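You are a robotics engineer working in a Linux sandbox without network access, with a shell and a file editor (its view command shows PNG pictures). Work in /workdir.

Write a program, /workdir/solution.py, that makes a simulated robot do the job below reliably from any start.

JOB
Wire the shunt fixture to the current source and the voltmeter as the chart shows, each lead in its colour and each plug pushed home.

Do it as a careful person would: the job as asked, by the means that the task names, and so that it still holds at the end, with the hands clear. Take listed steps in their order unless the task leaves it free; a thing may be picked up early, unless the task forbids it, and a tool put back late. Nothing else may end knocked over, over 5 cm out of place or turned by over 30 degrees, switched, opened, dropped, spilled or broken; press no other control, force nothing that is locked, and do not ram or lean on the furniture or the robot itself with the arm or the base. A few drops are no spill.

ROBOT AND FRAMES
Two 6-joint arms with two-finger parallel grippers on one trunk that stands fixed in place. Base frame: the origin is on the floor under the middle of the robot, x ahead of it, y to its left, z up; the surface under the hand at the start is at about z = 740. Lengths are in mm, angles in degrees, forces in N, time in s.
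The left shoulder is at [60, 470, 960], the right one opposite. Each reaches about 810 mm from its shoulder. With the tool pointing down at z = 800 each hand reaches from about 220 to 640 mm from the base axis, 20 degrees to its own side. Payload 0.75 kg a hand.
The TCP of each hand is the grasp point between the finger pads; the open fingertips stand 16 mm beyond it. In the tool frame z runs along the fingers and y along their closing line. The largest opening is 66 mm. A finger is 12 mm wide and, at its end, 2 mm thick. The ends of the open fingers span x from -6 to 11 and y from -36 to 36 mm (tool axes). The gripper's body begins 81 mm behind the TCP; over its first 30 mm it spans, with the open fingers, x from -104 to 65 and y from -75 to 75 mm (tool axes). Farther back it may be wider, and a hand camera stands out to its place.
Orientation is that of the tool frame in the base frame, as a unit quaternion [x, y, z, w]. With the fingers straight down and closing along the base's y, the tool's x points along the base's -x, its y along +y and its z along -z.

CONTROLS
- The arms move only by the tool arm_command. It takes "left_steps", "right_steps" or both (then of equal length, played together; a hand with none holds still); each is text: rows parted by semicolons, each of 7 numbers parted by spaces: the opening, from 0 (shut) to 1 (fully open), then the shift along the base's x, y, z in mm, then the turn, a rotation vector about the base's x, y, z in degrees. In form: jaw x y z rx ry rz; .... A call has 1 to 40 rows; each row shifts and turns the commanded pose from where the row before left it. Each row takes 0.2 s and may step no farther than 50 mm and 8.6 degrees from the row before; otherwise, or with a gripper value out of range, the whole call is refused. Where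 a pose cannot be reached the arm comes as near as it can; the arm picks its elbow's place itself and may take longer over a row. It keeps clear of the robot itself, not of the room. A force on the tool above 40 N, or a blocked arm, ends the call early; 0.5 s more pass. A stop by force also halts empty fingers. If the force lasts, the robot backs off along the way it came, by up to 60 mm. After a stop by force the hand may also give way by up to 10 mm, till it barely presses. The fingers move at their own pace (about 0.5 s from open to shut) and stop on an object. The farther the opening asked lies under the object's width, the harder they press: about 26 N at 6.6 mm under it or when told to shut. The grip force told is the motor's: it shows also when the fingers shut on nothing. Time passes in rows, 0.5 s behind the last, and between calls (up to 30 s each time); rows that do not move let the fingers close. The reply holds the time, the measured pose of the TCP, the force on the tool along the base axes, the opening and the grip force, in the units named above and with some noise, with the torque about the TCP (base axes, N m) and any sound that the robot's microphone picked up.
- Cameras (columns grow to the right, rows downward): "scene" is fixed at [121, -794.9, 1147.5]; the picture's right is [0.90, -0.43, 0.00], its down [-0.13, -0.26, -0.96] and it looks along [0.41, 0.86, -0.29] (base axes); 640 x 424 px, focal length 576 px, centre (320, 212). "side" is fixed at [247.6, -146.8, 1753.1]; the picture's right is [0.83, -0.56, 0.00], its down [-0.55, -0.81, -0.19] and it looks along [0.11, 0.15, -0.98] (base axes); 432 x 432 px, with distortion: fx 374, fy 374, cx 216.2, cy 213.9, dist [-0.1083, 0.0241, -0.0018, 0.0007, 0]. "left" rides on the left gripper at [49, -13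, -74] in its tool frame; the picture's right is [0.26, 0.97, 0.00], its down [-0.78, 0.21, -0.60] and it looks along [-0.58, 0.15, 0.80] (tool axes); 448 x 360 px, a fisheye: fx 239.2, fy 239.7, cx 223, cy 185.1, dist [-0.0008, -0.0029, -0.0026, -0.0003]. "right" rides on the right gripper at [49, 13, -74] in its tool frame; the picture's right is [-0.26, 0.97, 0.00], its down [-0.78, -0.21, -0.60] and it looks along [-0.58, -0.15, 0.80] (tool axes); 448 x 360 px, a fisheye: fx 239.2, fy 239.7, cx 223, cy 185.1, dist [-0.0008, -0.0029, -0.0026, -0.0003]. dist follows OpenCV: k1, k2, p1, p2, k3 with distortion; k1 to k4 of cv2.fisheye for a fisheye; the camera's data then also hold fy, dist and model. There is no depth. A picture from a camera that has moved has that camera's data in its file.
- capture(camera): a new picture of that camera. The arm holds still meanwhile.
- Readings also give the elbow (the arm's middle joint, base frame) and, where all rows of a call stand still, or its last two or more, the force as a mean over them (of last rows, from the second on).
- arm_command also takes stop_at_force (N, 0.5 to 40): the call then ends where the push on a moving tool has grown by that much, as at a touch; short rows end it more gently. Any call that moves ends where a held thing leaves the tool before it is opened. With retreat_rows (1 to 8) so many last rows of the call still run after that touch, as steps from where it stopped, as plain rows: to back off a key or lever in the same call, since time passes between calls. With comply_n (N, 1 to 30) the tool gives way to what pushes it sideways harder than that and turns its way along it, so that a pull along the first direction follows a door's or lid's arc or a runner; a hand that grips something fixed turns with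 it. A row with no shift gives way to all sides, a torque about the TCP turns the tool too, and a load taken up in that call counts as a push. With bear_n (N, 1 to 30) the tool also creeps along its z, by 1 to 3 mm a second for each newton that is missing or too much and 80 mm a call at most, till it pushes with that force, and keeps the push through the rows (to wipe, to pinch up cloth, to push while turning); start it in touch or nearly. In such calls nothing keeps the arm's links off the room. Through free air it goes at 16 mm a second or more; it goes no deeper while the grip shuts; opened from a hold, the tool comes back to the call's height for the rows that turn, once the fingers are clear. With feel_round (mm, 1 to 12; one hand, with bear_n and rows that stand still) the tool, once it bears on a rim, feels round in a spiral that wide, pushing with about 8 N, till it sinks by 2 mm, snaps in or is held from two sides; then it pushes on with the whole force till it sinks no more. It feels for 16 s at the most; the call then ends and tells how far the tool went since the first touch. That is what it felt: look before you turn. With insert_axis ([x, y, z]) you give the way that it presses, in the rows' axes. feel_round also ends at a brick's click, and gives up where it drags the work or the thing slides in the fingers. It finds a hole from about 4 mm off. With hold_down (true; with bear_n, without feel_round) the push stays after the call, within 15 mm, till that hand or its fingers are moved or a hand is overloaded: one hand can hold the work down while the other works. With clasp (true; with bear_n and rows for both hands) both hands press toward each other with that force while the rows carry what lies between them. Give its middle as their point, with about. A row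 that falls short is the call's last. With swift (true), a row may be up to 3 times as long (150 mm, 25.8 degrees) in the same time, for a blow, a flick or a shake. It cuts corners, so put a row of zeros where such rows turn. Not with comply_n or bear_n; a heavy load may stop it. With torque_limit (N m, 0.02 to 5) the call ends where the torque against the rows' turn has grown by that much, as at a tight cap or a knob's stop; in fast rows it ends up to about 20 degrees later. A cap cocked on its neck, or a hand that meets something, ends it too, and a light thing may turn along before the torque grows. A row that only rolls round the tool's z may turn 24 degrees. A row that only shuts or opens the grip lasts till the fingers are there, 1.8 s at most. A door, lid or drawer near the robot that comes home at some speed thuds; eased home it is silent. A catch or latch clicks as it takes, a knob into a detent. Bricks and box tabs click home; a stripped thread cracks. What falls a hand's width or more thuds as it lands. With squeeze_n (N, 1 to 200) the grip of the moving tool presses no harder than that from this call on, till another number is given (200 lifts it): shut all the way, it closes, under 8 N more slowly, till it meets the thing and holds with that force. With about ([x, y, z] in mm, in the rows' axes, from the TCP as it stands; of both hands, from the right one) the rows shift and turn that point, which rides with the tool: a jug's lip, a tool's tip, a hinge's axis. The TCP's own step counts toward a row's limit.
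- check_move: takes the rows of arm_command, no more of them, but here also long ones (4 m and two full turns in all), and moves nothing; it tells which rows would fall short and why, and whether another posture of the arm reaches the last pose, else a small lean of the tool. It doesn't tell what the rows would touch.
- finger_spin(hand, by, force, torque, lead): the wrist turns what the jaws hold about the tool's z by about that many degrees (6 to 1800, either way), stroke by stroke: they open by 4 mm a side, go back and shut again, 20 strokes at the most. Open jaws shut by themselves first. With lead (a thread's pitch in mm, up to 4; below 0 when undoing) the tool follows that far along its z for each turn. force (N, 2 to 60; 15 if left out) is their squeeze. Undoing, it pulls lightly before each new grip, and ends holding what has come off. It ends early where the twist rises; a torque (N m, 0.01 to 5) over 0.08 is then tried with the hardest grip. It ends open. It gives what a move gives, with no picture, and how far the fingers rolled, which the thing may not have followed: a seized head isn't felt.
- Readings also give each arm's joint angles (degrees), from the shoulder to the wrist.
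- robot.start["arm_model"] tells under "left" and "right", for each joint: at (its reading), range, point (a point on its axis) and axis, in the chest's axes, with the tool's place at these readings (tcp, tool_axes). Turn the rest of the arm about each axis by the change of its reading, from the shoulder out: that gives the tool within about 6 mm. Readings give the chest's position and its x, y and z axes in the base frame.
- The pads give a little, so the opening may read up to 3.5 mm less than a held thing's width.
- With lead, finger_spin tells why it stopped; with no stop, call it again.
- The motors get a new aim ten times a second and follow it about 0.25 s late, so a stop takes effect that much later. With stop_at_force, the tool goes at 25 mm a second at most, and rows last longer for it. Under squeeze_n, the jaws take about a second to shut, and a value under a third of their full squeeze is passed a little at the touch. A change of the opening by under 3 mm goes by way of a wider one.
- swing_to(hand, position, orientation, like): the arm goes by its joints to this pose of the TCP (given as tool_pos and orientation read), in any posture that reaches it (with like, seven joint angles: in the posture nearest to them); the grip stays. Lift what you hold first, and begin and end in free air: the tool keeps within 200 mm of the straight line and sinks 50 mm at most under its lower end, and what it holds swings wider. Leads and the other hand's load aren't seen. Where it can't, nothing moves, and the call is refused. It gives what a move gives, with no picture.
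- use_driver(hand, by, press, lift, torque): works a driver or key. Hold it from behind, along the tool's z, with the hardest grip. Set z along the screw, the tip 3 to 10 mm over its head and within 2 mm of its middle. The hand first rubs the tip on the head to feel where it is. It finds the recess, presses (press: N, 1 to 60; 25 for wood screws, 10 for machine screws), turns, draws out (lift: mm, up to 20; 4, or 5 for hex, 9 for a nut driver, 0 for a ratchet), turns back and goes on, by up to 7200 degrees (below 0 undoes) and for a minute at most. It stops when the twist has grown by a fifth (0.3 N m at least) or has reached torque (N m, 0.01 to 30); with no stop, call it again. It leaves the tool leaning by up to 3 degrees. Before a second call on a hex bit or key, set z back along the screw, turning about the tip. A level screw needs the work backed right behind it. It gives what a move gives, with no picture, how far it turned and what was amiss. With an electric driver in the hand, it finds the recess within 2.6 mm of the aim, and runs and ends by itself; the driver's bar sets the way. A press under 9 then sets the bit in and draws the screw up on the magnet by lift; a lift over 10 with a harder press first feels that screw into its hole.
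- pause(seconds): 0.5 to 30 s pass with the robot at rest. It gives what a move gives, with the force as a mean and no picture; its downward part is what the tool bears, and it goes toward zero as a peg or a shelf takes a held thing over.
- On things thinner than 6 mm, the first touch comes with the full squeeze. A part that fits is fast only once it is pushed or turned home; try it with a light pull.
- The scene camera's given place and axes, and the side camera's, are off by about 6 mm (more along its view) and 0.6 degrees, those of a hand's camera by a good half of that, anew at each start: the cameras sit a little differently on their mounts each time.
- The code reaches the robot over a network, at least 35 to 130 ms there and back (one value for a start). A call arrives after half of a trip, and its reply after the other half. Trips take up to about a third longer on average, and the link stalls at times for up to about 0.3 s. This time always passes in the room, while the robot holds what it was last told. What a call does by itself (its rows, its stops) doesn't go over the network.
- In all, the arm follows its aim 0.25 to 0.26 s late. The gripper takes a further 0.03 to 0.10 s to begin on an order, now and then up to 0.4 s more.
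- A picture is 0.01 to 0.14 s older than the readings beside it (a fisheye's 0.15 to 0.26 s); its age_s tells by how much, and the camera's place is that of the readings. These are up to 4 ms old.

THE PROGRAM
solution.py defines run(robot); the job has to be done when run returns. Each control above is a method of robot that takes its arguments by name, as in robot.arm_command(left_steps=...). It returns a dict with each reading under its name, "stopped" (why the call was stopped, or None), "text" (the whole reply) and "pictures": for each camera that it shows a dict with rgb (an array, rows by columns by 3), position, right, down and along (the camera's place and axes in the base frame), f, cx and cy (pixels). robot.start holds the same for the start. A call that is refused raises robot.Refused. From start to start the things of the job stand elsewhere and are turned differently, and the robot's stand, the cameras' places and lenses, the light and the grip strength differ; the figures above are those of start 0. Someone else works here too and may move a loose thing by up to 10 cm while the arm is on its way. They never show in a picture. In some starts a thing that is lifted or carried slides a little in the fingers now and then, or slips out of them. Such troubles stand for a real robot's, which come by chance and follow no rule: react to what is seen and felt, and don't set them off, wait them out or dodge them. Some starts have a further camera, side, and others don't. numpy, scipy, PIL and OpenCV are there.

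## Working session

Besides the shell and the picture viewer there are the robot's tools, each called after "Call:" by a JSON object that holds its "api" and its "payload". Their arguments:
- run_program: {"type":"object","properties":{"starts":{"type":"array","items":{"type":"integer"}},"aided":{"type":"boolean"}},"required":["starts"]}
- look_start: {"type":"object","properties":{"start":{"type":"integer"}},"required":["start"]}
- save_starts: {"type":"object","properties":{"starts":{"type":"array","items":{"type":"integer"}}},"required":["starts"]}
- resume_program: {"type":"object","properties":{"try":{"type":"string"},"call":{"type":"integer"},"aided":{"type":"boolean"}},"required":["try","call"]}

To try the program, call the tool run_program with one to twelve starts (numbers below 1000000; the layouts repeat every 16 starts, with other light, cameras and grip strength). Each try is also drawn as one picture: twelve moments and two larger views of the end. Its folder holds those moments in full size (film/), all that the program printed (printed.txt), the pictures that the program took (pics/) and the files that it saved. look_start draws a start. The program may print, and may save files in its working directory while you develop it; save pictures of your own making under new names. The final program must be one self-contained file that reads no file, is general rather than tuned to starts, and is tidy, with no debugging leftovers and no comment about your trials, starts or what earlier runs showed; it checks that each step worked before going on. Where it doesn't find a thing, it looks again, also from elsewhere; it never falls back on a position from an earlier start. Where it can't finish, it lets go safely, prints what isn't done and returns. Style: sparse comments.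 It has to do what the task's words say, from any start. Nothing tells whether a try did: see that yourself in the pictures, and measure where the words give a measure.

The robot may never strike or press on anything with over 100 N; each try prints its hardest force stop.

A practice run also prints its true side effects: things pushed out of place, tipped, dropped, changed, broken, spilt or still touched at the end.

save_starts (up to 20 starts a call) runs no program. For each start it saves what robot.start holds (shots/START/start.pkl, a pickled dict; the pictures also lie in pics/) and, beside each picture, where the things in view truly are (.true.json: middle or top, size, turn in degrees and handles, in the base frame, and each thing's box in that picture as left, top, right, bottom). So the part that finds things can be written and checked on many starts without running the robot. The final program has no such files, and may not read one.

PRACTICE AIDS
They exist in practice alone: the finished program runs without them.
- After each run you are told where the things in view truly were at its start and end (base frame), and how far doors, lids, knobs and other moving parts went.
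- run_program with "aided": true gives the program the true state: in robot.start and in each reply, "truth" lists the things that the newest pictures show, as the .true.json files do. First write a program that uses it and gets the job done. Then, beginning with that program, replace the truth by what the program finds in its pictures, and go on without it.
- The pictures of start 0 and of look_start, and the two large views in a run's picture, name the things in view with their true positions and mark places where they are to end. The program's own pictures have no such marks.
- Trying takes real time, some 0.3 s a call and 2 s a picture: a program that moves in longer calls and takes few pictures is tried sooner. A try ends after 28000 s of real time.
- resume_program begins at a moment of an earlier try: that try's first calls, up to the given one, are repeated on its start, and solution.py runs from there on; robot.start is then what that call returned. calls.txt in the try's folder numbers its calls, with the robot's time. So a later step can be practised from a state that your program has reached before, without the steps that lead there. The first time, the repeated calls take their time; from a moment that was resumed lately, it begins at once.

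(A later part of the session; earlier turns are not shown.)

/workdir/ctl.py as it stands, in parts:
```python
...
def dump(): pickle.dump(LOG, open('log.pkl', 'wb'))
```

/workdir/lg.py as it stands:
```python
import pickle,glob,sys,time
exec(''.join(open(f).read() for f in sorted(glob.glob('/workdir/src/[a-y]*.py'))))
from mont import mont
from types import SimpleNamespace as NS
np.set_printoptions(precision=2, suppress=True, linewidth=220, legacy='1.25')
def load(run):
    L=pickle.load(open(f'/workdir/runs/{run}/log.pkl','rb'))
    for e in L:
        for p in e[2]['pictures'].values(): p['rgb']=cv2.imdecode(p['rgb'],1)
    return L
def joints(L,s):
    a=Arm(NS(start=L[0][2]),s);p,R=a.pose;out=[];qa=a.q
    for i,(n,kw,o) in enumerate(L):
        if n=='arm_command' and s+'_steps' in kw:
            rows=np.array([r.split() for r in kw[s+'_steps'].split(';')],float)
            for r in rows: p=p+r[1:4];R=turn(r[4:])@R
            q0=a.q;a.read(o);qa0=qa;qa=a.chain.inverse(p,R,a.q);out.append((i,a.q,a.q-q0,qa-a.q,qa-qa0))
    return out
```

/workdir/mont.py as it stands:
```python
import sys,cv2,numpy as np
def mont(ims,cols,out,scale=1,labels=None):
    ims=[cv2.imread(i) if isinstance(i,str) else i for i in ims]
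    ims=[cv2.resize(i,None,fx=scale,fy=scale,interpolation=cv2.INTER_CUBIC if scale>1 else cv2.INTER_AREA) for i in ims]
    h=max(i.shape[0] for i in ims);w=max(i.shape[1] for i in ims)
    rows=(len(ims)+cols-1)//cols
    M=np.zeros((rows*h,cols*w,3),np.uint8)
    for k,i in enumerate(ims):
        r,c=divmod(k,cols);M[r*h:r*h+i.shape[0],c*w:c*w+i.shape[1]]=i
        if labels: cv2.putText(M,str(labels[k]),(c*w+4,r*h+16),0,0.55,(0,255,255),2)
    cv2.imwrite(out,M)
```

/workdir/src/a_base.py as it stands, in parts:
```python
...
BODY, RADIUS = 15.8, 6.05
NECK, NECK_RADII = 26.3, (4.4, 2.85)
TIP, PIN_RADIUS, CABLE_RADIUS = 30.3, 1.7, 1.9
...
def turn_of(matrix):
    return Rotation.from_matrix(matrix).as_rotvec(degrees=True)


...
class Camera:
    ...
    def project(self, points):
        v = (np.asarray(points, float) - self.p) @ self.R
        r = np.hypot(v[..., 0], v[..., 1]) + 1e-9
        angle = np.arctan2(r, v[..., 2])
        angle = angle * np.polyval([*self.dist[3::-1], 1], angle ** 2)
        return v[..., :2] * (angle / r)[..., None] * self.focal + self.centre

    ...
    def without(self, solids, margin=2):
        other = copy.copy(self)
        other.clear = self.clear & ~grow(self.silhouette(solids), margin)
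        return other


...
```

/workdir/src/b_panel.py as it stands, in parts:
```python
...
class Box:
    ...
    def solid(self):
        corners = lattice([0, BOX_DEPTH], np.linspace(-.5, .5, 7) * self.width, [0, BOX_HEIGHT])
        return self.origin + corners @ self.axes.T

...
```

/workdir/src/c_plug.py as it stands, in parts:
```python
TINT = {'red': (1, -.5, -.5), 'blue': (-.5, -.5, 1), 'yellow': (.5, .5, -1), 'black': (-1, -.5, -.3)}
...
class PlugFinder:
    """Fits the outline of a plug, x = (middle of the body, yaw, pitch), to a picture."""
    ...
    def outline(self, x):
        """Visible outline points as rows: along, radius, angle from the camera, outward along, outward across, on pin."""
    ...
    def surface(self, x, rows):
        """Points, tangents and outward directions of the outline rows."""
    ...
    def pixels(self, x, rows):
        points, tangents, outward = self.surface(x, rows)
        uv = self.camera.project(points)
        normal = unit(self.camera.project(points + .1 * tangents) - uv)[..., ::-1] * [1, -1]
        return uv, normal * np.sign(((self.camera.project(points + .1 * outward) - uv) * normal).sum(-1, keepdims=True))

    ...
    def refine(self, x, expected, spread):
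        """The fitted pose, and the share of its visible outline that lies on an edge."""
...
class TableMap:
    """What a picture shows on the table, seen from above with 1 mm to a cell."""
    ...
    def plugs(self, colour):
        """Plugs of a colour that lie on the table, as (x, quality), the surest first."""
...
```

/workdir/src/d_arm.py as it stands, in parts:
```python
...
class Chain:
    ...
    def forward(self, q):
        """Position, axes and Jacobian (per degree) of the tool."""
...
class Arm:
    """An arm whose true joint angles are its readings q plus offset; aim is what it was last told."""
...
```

```bash
cd /workdir; cat > t31.py <<'E'
from lg import *
L=load('009_start0')
for s in ('right','left'):
    a=Arm(NS(start=L[0][2]),s);k=a.chain;J=joints(L,s);X=[];Y=[]
    for i,q,dq,lag,da in J:
        o=L[i][2];p,R,Jc=k.forward(q);pa,Ra,_=k.forward(q+lag)
        f=np.array(o.get(s+'_mean force'));t=np.array(o[s+'_torque']);tau=np.degrees(Jc[:3].T@f)/1000+Jc[3:].T@t
        if abs(p[1])>260 or i<12: print(s[0],i,p,'cart lag',pa-p,turn_of(Ra@R.T),'lag',lag,'tau',tau)
        X.append(np.r_[lag,tau,pa-p,turn_of(Ra@R.T),i]);Y.append(np.linalg.inv(Jc))
    X=np.array(X);Y=np.array(Y)
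    # lag = -tau/K + J^-1 c
    for const in (0,1):
        A=np.concatenate([-X[:,6:12,None]*np.eye(6),Y*const,np.tile(np.eye(6),(len(X),1,1))*(1-const)],2);x=np.linalg.lstsq(A.reshape(-1,18),X[:,:6].ravel(),rcond=None)[0]
        print('K',1/x[:6],'c',x[6:],'res',(X[:,:6]-A@x).std(0))
E
python3 t31.py
```

```text
r 2 [ 298.2 -280.4  955.9] cart lag [ 1.17 -0.56 -2.45] [ 0.09 -0.28 -0.2 ] lag [-0.15  0.11  0.39 -0.11 -0.77  0.09] tau [ 0.   -0.04 -2.41 -0.1  -1.34 -0.01]
r 7 [288.6 -64.4 819.1] cart lag [ 1.39  4.96 -1.01] [0.01 0.3  0.38] lag [ 0.19  1.29 -2.2   0.12  1.11  0.17] tau [ 0.72  0.57  2.68 -0.4   1.79 -0.03]
r 8 [292.1 -59.4 830.1] cart lag [ 1.95  7.68 13.78] [ 1.58 -0.77  0.47] lag [ 0.28 -0.79 -1.61  0.29  0.76 -0.03] tau [ 0.02  2.14  0.65 -0.45 -0.66 -0.07]
r 10 [ 298.8 -277.7  960. ] cart lag [ 2.28  0.48 -1.68] [-0.16 -0.71  0.02] lag [ 0.17  0.21  0.12 -0.61 -0.78  0.36] tau [-0.09 -0.17 -2.41  0.11 -1.3   0.06]
r 11 [ 299.7 -280.2  945.2] cart lag [ 2.37  0.53 -6.65] [-0.84  0.17 -0.28] lag [ 0.15  1.34 -0.11 -0.59 -0.56  0.67] tau [ 0.01 -0.95 -1.02  0.06 -0.04  0.01]
r 28 [ 309.3 -280.6  965.6] cart lag [ 0.31 -0.88 -1.53] [-0.35 -0.18 -0.41] lag [ 0.09  0.1   0.2  -0.43 -0.21  0.65] tau [-0.03 -0.11 -2.44 -0.07 -1.76  0.04]
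r 29 [ 308.  -285.5  945.6] cart lag [-0.31  0.53 -6.32] [-0.82  0.    0.13] lag [ 0.52  0.84  0.39 -0.69 -0.69  0.71] tau [-0.1  -0.85 -0.91 -0.01  0.03  0.02]
r 46 [ 306.  -279.4  958.5] cart lag [-0.43 -0.45 -0.91] [-0.47 -0.07 -0.31] lag [ 0.26  0.11  0.07 -0.46  0.09  0.73] tau [ 0.04 -0.14 -2.59 -0.1  -1.81  0.01]
r 47 [ 304.8 -281.3  946.9] cart lag [-0.61 -0.6  -6.94] [-1.16  0.44 -0.06] lag [ 0.38  1.08  0.25 -0.66 -0.22  0.72] tau [-0.16 -0.94 -1.09  0.03 -0.3   0.04]
r 132 [ 305.6 -277.9  955.3] cart lag [-1.2  -1.87  0.22] [-0.03 -0.15  0.09] lag [-0.05 -0.46  0.47 -0.12 -0.11 -0.1 ] tau [ 0.14 -0.12 -2.46 -0.1  -1.74 -0.03]
r 151 [ 307.4 -282.5  966.5] cart lag [0.09 2.81 0.88] [-0.27 -0.16  0.19] lag [ 0.6   0.3  -0.5  -0.34  0.26  0.51] tau [ 0.18  0.01 -2.33  0.   -1.71 -0.01]
r 152 [ 305.1 -281.5  948.5] cart lag [-0.08  3.59 -6.74] [-0.83  0.23  0.34] lag [ 0.83  1.36 -0.12 -0.53 -0.49  0.73] tau [-0.11 -1.   -1.2  -0.01  0.01  0.01]
r 214 [ 307.1 -280.1  958.1] cart lag [-1.01  2.17 -1.1 ] [-0.53  0.06  0.  ] lag [ 0.68  0.42 -0.24 -0.42  0.22  0.82] tau [ 0.14 -0.22 -2.69 -0.07 -1.85 -0.04]
r 215 [ 303.8 -282.4  946.6] cart lag [-0.61  3.27 -6.83] [-1.25  0.41  0.38] lag [ 0.98  1.52 -0.27 -0.74 -0.1   0.91] tau [-0.17 -0.87 -1.03  0.04 -0.17  0.09]
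r 281 [ 309.3 -281.7  957.9] cart lag [-0.26  2.05 -1.13] [-0.19  0.11  0.13] lag [ 0.37  0.4  -0.21 -0.09  0.03  0.27] tau [ 0.38 -0.11 -2.6   0.03 -1.86 -0.05]
r 282 [ 303.6 -281.6  946. ] cart lag [ 0.48  3.48 -6.33] [-0.7   0.52  0.16] lag [ 0.57  1.49 -0.36 -0.22 -0.26  0.51] tau [-0.04 -0.81 -1.02 -0.19  0.04 -0.06]
K [  1.13   4.57   4.32   1.3  407.88   0.53] c [ 0.    0.    0.    0.    0.    0.   -0.01  0.84 -1.72  0.02  0.8   0.1 ] res [0.47 0.72 0.99 0.47 0.71 0.55]
K [1.1  3.45 6.64 1.29 9.71 0.43] c [ 3.01  3.35 -0.92 -0.19 -0.06 -0.37  0.    0.    0.    0.    0.    0.  ] res [0.44 0.69 0.57 0.41 0.48 0.43]
l 1 [298.9 278.3 955.6] cart lag [ 0.47  2.66 -2.15] [-0.2  -0.4  -0.03] lag [-0.39 -0.35  0.83 -0.09 -0.91 -0.39] tau [-0.03 -0.05 -2.41 -0.07 -1.41  0.02]
l 3 [289.   66.8 818.5] cart lag [ 0.28 -5.26 -0.15] [ 0.22  0.52 -0.64] lag [ 0.33  1.39 -2.49  0.07  1.63  0.26] tau [ 0.72  0.57  2.63 -0.4   1.76 -0.03]
l 4 [291.1  58.7 833.3] cart lag [ 1.83 -7.27 11.42] [-1.43 -0.66 -0.59] lag [ 0.28 -0.48 -1.67  0.23  0.74 -0.15] tau [ 0.01  1.89  0.79 -0.35 -0.47 -0.01]
l 6 [299.6 276.6 957.1] cart lag [ 1.41  0.98 -1.14] [ 0.12 -0.72 -0.05] lag [ 0.05 -0.14  0.39 -0.59 -0.74  0.21] tau [-0.08 -0.1  -2.39  0.11 -1.51  0.05]
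l 15 [299.8 277.5 952.2] cart lag [-0.69  0.79 -0.22] [0.32 0.23 0.11] lag [ 0.03  0.07 -0.03 -0.11  0.35  0.19] tau [ 0.16 -0.04 -2.4  -0.03 -1.71 -0.03]
l 42 [306.4 275.5 959.3] cart lag [-0.57 -0.21 -2.41] [0.38 0.15 0.35] lag [ 0.23  0.34  0.11 -0.24 -0.08  0.67] tau [ 0.06 -0.02 -2.41 -0.08 -1.75  0.02]
l 43 [307.  277.3 946. ] cart lag [ 0.15 -0.64 -8.35] [1.2  0.37 0.03] lag [ 0.52  1.41  0.14 -0.77 -0.49  0.87] tau [ 0.24 -1.   -1.06  0.27  0.07  0.03]
l 65 [307.6 271.1 968.6] cart lag [-0.31  0.49 -0.34] [ 0.35 -0.08 -0.02] lag [ 0.18  0.02  0.04 -0.35  0.11  0.27] tau [ 0.15  0.01 -2.33 -0.03 -1.7  -0.01]
l 66 [306.3 277.  946.9] cart lag [ 1.17  0.29 -7.21] [0.93 0.48 0.11] lag [ 0.09  1.3   0.03 -0.46 -0.36  0.39] tau [ 0.01 -0.91 -1.    0.08  0.06  0.03]
l 135 [309.  274.8 957.9] cart lag [-0.9   0.87 -1.05] [ 0.02 -0.05  0.13] lag [ 0.01 -0.17  0.4  -0.06 -0.26  0.17] tau [ 0.22 -0.03 -2.42 -0.02 -1.77 -0.05]
l 136 [305.7 277.3 945.5] cart lag [ 0.17 -0.75 -6.52] [ 0.94  0.39 -0.01] lag [ 0.4   1.19  0.02 -0.53 -0.29  0.61] tau [-0.04 -1.04 -1.1   0.07  0.07  0.06]
l 211 [308.2 271.6 955.2] cart lag [-1.19  3.79 -0.85] [-0.02  0.15  0.4 ] lag [-0.47 -0.47  0.69  0.12 -0.12 -0.11] tau [ 0.06 -0.04 -2.49 -0.06 -1.77  0.01]
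l 244 [307.6 274.9 952.1] cart lag [-2.31  3.13 -0.19] [ 0.31 -0.23  0.03] lag [ 0.07 -0.65  0.77 -0.43 -0.09  0.26] tau [ 0.21 -0.02 -2.5   0.01 -1.8  -0.02]
l 280 [307.4 277.9 952.4] cart lag [-1.94  1.77 -4.25] [ 0.59  0.19 -0.2 ] lag [ 0.19  0.17  0.69 -0.38 -0.33  0.15] tau [-0.   -0.62 -1.46  0.07 -0.39  0.03]
K [  1.2    4.81   3.85   1.17 -27.98   2.77] c [ 0.    0.    0.    0.    0.    0.   -0.06  0.52 -0.97  0.18  0.41  0.04] res [0.38 0.67 0.63 0.43 0.58 0.39]
K [ 1.15  4.26  4.71  1.21 33.53  1.61] c [ 1.42 -2.92 -0.72 -0.    0.03  0.17  0.    0.    0.    0.    0.    0.  ] res [0.39 0.66 0.42 0.4  0.49 0.35]
```

```bash
cd /workdir; cat > shw.py <<'E'
from lg import *
L=load(sys.argv[1]);idx=[int(a) for a in sys.argv[4:]];ims=[];lab=[]
for i in idx:
    while not L[i][2]['pictures'] or i==0: i+=1
    ims.append(list(L[i][2]['pictures'].values())[0]['rgb'][::-1,::-1,::-1].copy());lab.append(i)
mont(ims,int(sys.argv[2]),'v/a.png',float(sys.argv[3]),lab)
E
python3 shw.py 009_start0 4 .85 14 50 69 80 86 128 170 207 210 218 232 243
```

```text
(no output)
```

View /workdir/v/a.png

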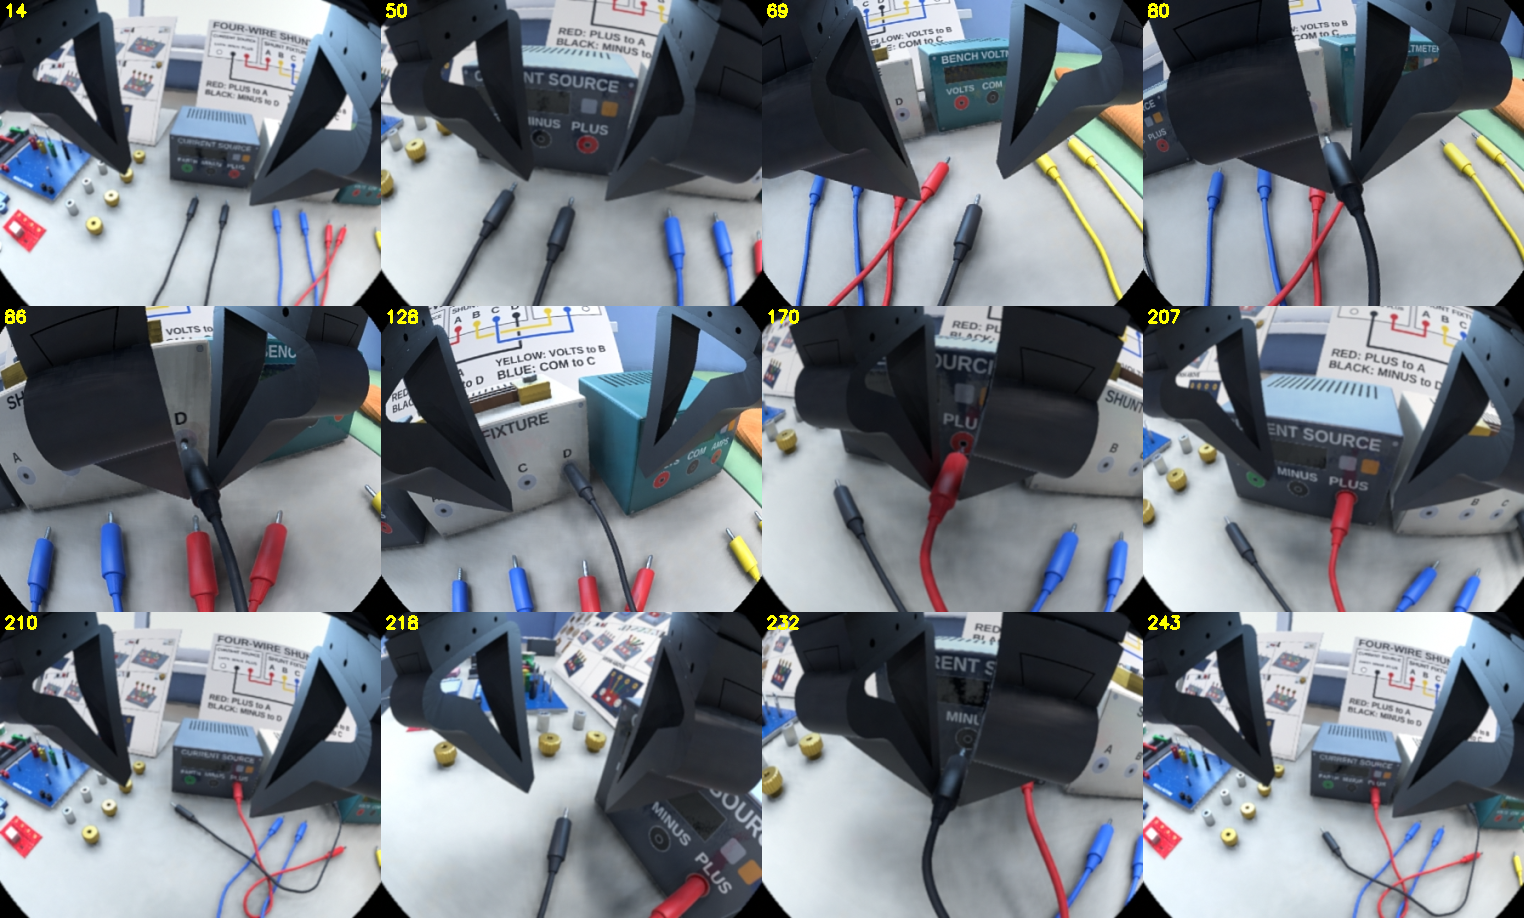

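```bash
cd /workdir; cat > t32.py <<'E'
from off import *
import off
D=pickle.load(open('cal.pkl','rb'));OB=[]
for run,(V,boxes) in D.items():
    for c in V:
        if c.tag!='panel': continue
        c=c.without([b.solid() for b in boxes]);m=TableMap(c,(c.p[:2]+[70,0]).round(),(70,80))
        for col in TINT:
            for x,q in m.plugs(col):
                if q>.8 and np.linalg.norm(x[:3]-c.p)<175: OB.append((c,col,x))
print(len(OB));pickle.dump(OB,open('ob3.pkl','wb'))
E
python3 t32.py; cat > t33.py <<'E'
from off import *
import off
OB=pickle.load(open('ob3.pkl','rb'))
names='BODY RADIUS NECK N0 N1 TIP PIN_RADIUS CABLE_RADIUS'.split()
def setd(d):
    off.BODY,off.RADIUS,off.NECK=d[:3];off.NECK_RADII=tuple(d[3:5]);off.TIP,off.PIN_RADIUS,off.CABLE_RADIUS=d[5:]
d=np.array([BODY,RADIUS,NECK,*NECK_RADII,TIP,PIN_RADIUS,CABLE_RADIUS])
F=[PlugFinder(c,col) for c,col,x in OB];X=[np.r_[x[:2],746,x[3],0] for c,col,x in OB]
for it in range(4):
    H=np.zeros((8,8));g=np.zeros(8);Z=[];per={}
    for i,f in enumerate(F):
        setd(d);x,q=f.refine(X[i],X[i]*[1,1,0,1,0]+[0,0,746,0,0],(5,5,.05,10,.5));X[i]=x
        Z.append((*(f.refine(x,x,(5,5,5,10,10))[0]-x)[[2,4]],q))
        rows=f.outline(x);uv,n=f.pixels(x,rows);f.refine(x,x,(5,5,.05,10,.5));found,st,mis=f.dbg
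        if len(found)!=len(rows): continue
        r0=((uv-found)*n).sum(1);Jd=[]
        for k in range(8):
            e=d.copy();e[k]+=.01;setd(e);r=f.outline(x)
            Jd.append(((f.camera.project(f.surface(x,r)[0])-uv)*n).sum(1)/.01 if len(r)==len(rows) else np.zeros(len(rows)))
        setd(d);Jx=[((f.camera.project(f.surface(x+.01*np.eye(5)[k],rows)[0])-uv)*n).sum(1)/.01 for k in (0,1,3)]
        w=st/np.sqrt(.36+r0**2);Jd=np.array(Jd).T*w[:,None];Jx=np.array(Jx).T*w[:,None];P=np.eye(len(w))-Jx@np.linalg.pinv(Jx)
        H+=Jd.T@P@Jd;g+=Jd.T@P@(r0*w);h=per.setdefault(OB[i][1],[np.eye(8)*1.,np.zeros(8)]);h[0]+=Jd.T@P@Jd;h[1]+=Jd.T@P@(r0*w)
    print(it,d,'dz,dpitch,q',np.mean(Z,0),np.std(Z,0))
    if it==3:
        for k,h in per.items(): print(k,d-np.linalg.solve(*h),np.mean([z for z,o in zip(Z,OB) if o[1]==k],0))
    d=d-1.3*np.linalg.solve(H+np.eye(8),g)
print(dict(zip(names,d.round(2))))
E
python3 t33.py
```

```text
93
0 [15.8   6.05 26.3   4.4   2.85 30.3   1.7   1.9 ] dz,dpitch,q [-1.73 -1.05  0.89] [1.17 1.44 0.07]
1 [15.47  5.91 25.85  4.34  2.84 30.34  1.78  1.87] dz,dpitch,q [ 0.27 -1.16  0.93] [1.02 1.06 0.07]
2 [15.37  5.91 25.67  4.35  2.84 30.28  1.85  1.87] dz,dpitch,q [ 0.37 -0.9   0.92] [0.99 1.01 0.07]
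3 [15.33  5.91 25.57  4.36  2.86 30.21  1.88  1.88] dz,dpitch,q [ 0.36 -0.72  0.93] [0.99 1.03 0.07]
red [15.32  5.9  25.53  4.36  2.85 30.22  1.89  1.87] [ 0.22 -0.75  0.94]
blue [15.34  5.9  25.53  4.37  2.88 30.16  1.88  1.87] [ 0.35 -0.64  0.91]
black [15.27  5.99 25.69  4.56  2.9  30.45  1.95  2.01] [ 1.55 -1.42  0.93]
yellow [15.32  5.9  25.56  4.34  2.83 30.11  1.85  1.86] [ 0.04 -0.51  0.95]
{'BODY': np.float64(15.32), 'RADIUS': np.float64(5.91), 'NECK': np.float64(25.53), 'N0': np.float64(4.37), 'N1': np.float64(2.87), 'TIP': np.float64(30.19), 'PIN_RADIUS': np.float64(1.89), 'CABLE_RADIUS': np.float64(1.88)}
```

```bash
cd /workdir && wc -l src/*.py && cat build.py && cat src/a_base.py
```

```text
  158 src/a_base.py
  163 src/b_panel.py
  182 src/c_plug.py
  144 src/d_arm.py
  469 src/e_job.py
   58 src/z_dev.py
 1174 total
import sys,glob,re
final='final' in sys.argv
s=''.join(open(f).read() for f in sorted(glob.glob('/workdir/src/*.py')) if not(final and 'z_dev' in f))
if final: s=''.join(l for l in s.splitlines(True) if not l.rstrip().endswith('#D'))
open('/workdir/solution.py','w').write(s);compile(s,'solution.py','exec');print(len(s.splitlines()),'lines')
"""Wire the shunt fixture to the current source and the voltmeter.

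Units are mm, degrees and N. All seeing is done with the two hand cameras.
"""
import copy
import itertools

import cv2
import numpy as np
from scipy.ndimage import map_coordinates
from scipy.optimize import least_squares
from scipy.spatial.transform import Rotation

CHART = {'red': ('PLUS', 'A'), 'blue': ('C', 'COM'), 'yellow': ('B', 'VOLTS'), 'black': ('MINUS', 'D')}
TABLE, OPEN = 740., 66.
UP = np.array([0., 0., 1.])

# A plug along its axis, from the middle of its body: half length, radius, neck, pin and cable.
BODY, RADIUS = 15.8, 6.05
NECK, NECK_RADII = 26.3, (4.4, 2.85)
TIP, PIN_RADIUS, CABLE_RADIUS = 30.3, 1.7, 1.9
SEATED = 16.


def unit(v):
    return v / np.linalg.norm(v, axis=-1, keepdims=True)


def turn(vector):
    return Rotation.from_rotvec(vector, degrees=True).as_matrix()


def turn_of(matrix):
    return Rotation.from_matrix(matrix).as_rotvec(degrees=True)


def heading(yaw, pitch=0.):
    y, p = np.radians(yaw), np.radians(pitch)
    return np.stack([np.cos(y) * np.cos(p), np.sin(y) * np.cos(p), np.sin(p) + 0 * y], -1)


def tool_axes(pitch=0., yaw=0., roll=0.):
    """Fingers down, leaning forward by pitch and to the left by roll."""
    return Rotation.from_euler('ZXY', [yaw, roll, -pitch], degrees=True).as_matrix() @ np.diag([-1., 1., -1.])


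def lattice(*axes):
    return np.stack(np.meshgrid(*axes, indexing='ij'), -1).reshape(-1, len(axes))


def blur(image, sigma):
    return cv2.GaussianBlur(image, (0, 0), sigma)


def sample(image, pixels):
    return map_coordinates(image, [pixels[..., 1], pixels[..., 0]], order=1, mode='nearest')


def grow(mask, pixels):
    return cv2.dilate(mask.astype(np.uint8), np.ones((2 * pixels + 1,) * 2, np.uint8)) > 0


class Camera:
    """A fisheye picture and the pose (p, R) it was taken from; clear marks the pixels of use."""

    def __init__(self, picture):
        self.rgb = np.asarray(picture['rgb'], np.float32) / 255
        self.p = np.array(picture['position'], float)
        self.R = Rotation.from_matrix(np.array([picture[k] for k in ('right', 'down', 'along')]).T).as_matrix()
        self.focal = np.array([picture['f'], picture['fy']])
        self.centre = np.array([picture['cx'], picture['cy']])
        self.dist = picture['dist']
        v, u = np.indices(self.rgb.shape[:2])
        self.clear = np.hypot(u - picture['cx'], v - picture['cy']) < 1.015 * picture['f']

    def at(self, p, R):
        other = copy.copy(self)
        other.p, other.R = p, R
        return other

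    def nudged(self, x):
        return self.at(self.p + x[:3], turn(x[3:]) @ self.R)

    def project(self, points):
        v = (np.asarray(points, float) - self.p) @ self.R
        r = np.hypot(v[..., 0], v[..., 1]) + 1e-9
        angle = np.arctan2(r, v[..., 2])
        angle = angle * np.polyval([*self.dist[3::-1], 1], angle ** 2)
        return v[..., :2] * (angle / r)[..., None] * self.focal + self.centre

    def unwarp(self, points):
        """The colours at a grid of points in space, and where they are to be seen."""
        uv = self.project(points).astype(np.float32)
        seen = cv2.remap(self.clear.astype(np.float32), uv, None, cv2.INTER_LINEAR) > .99
        return cv2.remap(self.rgb, uv, None, cv2.INTER_LINEAR), seen

    def silhouette(self, solids):
        """Mask of convex solids, each given by points."""
        mask = np.zeros(self.clear.shape, np.uint8)
        for points in solids:
            uv = np.clip(self.project(points).reshape(-1, 2), -2000, 2000)
            cv2.fillConvexPoly(mask, cv2.convexHull(uv.round().astype(np.int32)), 1)
        return mask > 0

    def without(self, solids, margin=2):
        other = copy.copy(self)
        other.clear = self.clear & ~grow(self.silhouette(solids), margin)
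        return other


# Sections of a finger: distance from its end, front x, back x, and y beyond half the gap
# (inner front, inner back, outer).
FINGER = np.array([[0, -1.2, 8.4, 0, 0, 2.4], [25, -10.3, 13.5, 2.5, 2.5, 12.9], [44, -17, 17.3, 4.4, 5.9, 21],
                   [50.5, -18.7, 16.5, 4.8, 7.3, 30], [58, -21, 24, 5.4, 6.1, 31], [69, -23.7, 26, 6.3, 11, 29],
                   [76, -22.3, 18, 6, 12, 30], [110, -47, 18, -27, 6, 33]])
FINGER_END = 16.


def finger_solids(gap, side):
    corners = np.stack([np.c_[FINGER[:, i], side * (gap / 2 + FINGER[:, j]), FINGER_END - FINGER[:, 0]]
                        for i, j in ((1, 3), (2, 4), (2, 5), (1, 5))], 1)
    rings = np.concatenate([corners, (corners + np.roll(corners, 1, 1)) / 2], 1)
    return [np.vstack(pair) for pair in zip(rings, rings[1:])]


def fit_mount(camera, gap):
    """Correct a camera's pose in the tool frame by the outline of the open fingers; also tell the fit's quality."""
    points, normals = [], []
    for side in (-1, 1):
        front, back, end = np.linspace(3, 58, 14), np.linspace(3, 46, 14), np.linspace(.3, 6.9, 6)
        for edge, outward in (
                (np.c_[-1.2 - .364 * front, side * (gap / 2 + .1 * front), FINGER_END - front], [-1, 0, 0]),
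                (np.c_[8.4 + .203 * back, side * (gap / 2 + 2.4 + .419 * back), FINGER_END - back], [1, side, 0]),
                (np.c_[end, np.full(6, side * (gap / 2 + .1)), np.full(6, FINGER_END)], [0, 0, 1])):
            uv = camera.project(edge)
            normal = unit(np.gradient(uv, axis=0))[:, ::-1] * [1, -1]
            points.append(edge)
            normals.append(normal * np.sign(((camera.project(edge + np.multiply(outward, .3)) - uv) * normal).sum()))
    points, normals = np.vstack(points), np.vstack(normals)
    grey = camera.rgb.mean(2)
    shifts = lattice(*[np.arange(-10, 10.1, .7)] * 2, np.arange(-21, 21.1, 1.5)) @ camera.R.T
    uv, soft = camera.project(points - shifts[:, None]), blur(np.sqrt(grey), 1.5)
    contrast = np.clip(sample(soft, uv + 2 * normals) - sample(soft, uv - 2 * normals), -.1, .2)
    x, grey = np.r_[shifts[contrast.mean(1).argmax()], 0, 0, 0], blur(grey, .8)
    for reach in (5, 3, 2):
        steps = np.arange(-reach, reach + .01, .1)
        uv = camera.nudged(x).project(points)[:, None] + steps[:, None] * normals[:, None]
        slope = sample(grey, uv + .8 * normals[:, None]) - sample(grey, uv - .8 * normals[:, None])
        found, weight = uv[np.arange(len(uv)), slope.argmax(1)], np.clip(slope.max(1) / .08, 0, 1)

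        def misfit(x):
            return ((camera.nudged(x).project(points) - found) * normals).sum(1)

        x = least_squares(lambda x: np.r_[misfit(x) * weight, x * [.1, .1, .1, 1, 1, 1]], x,
                          loss='soft_l1', f_scale=.4).x
    return camera.nudged(x), np.mean(weight * (np.abs(misfit(x)) < .6))
```

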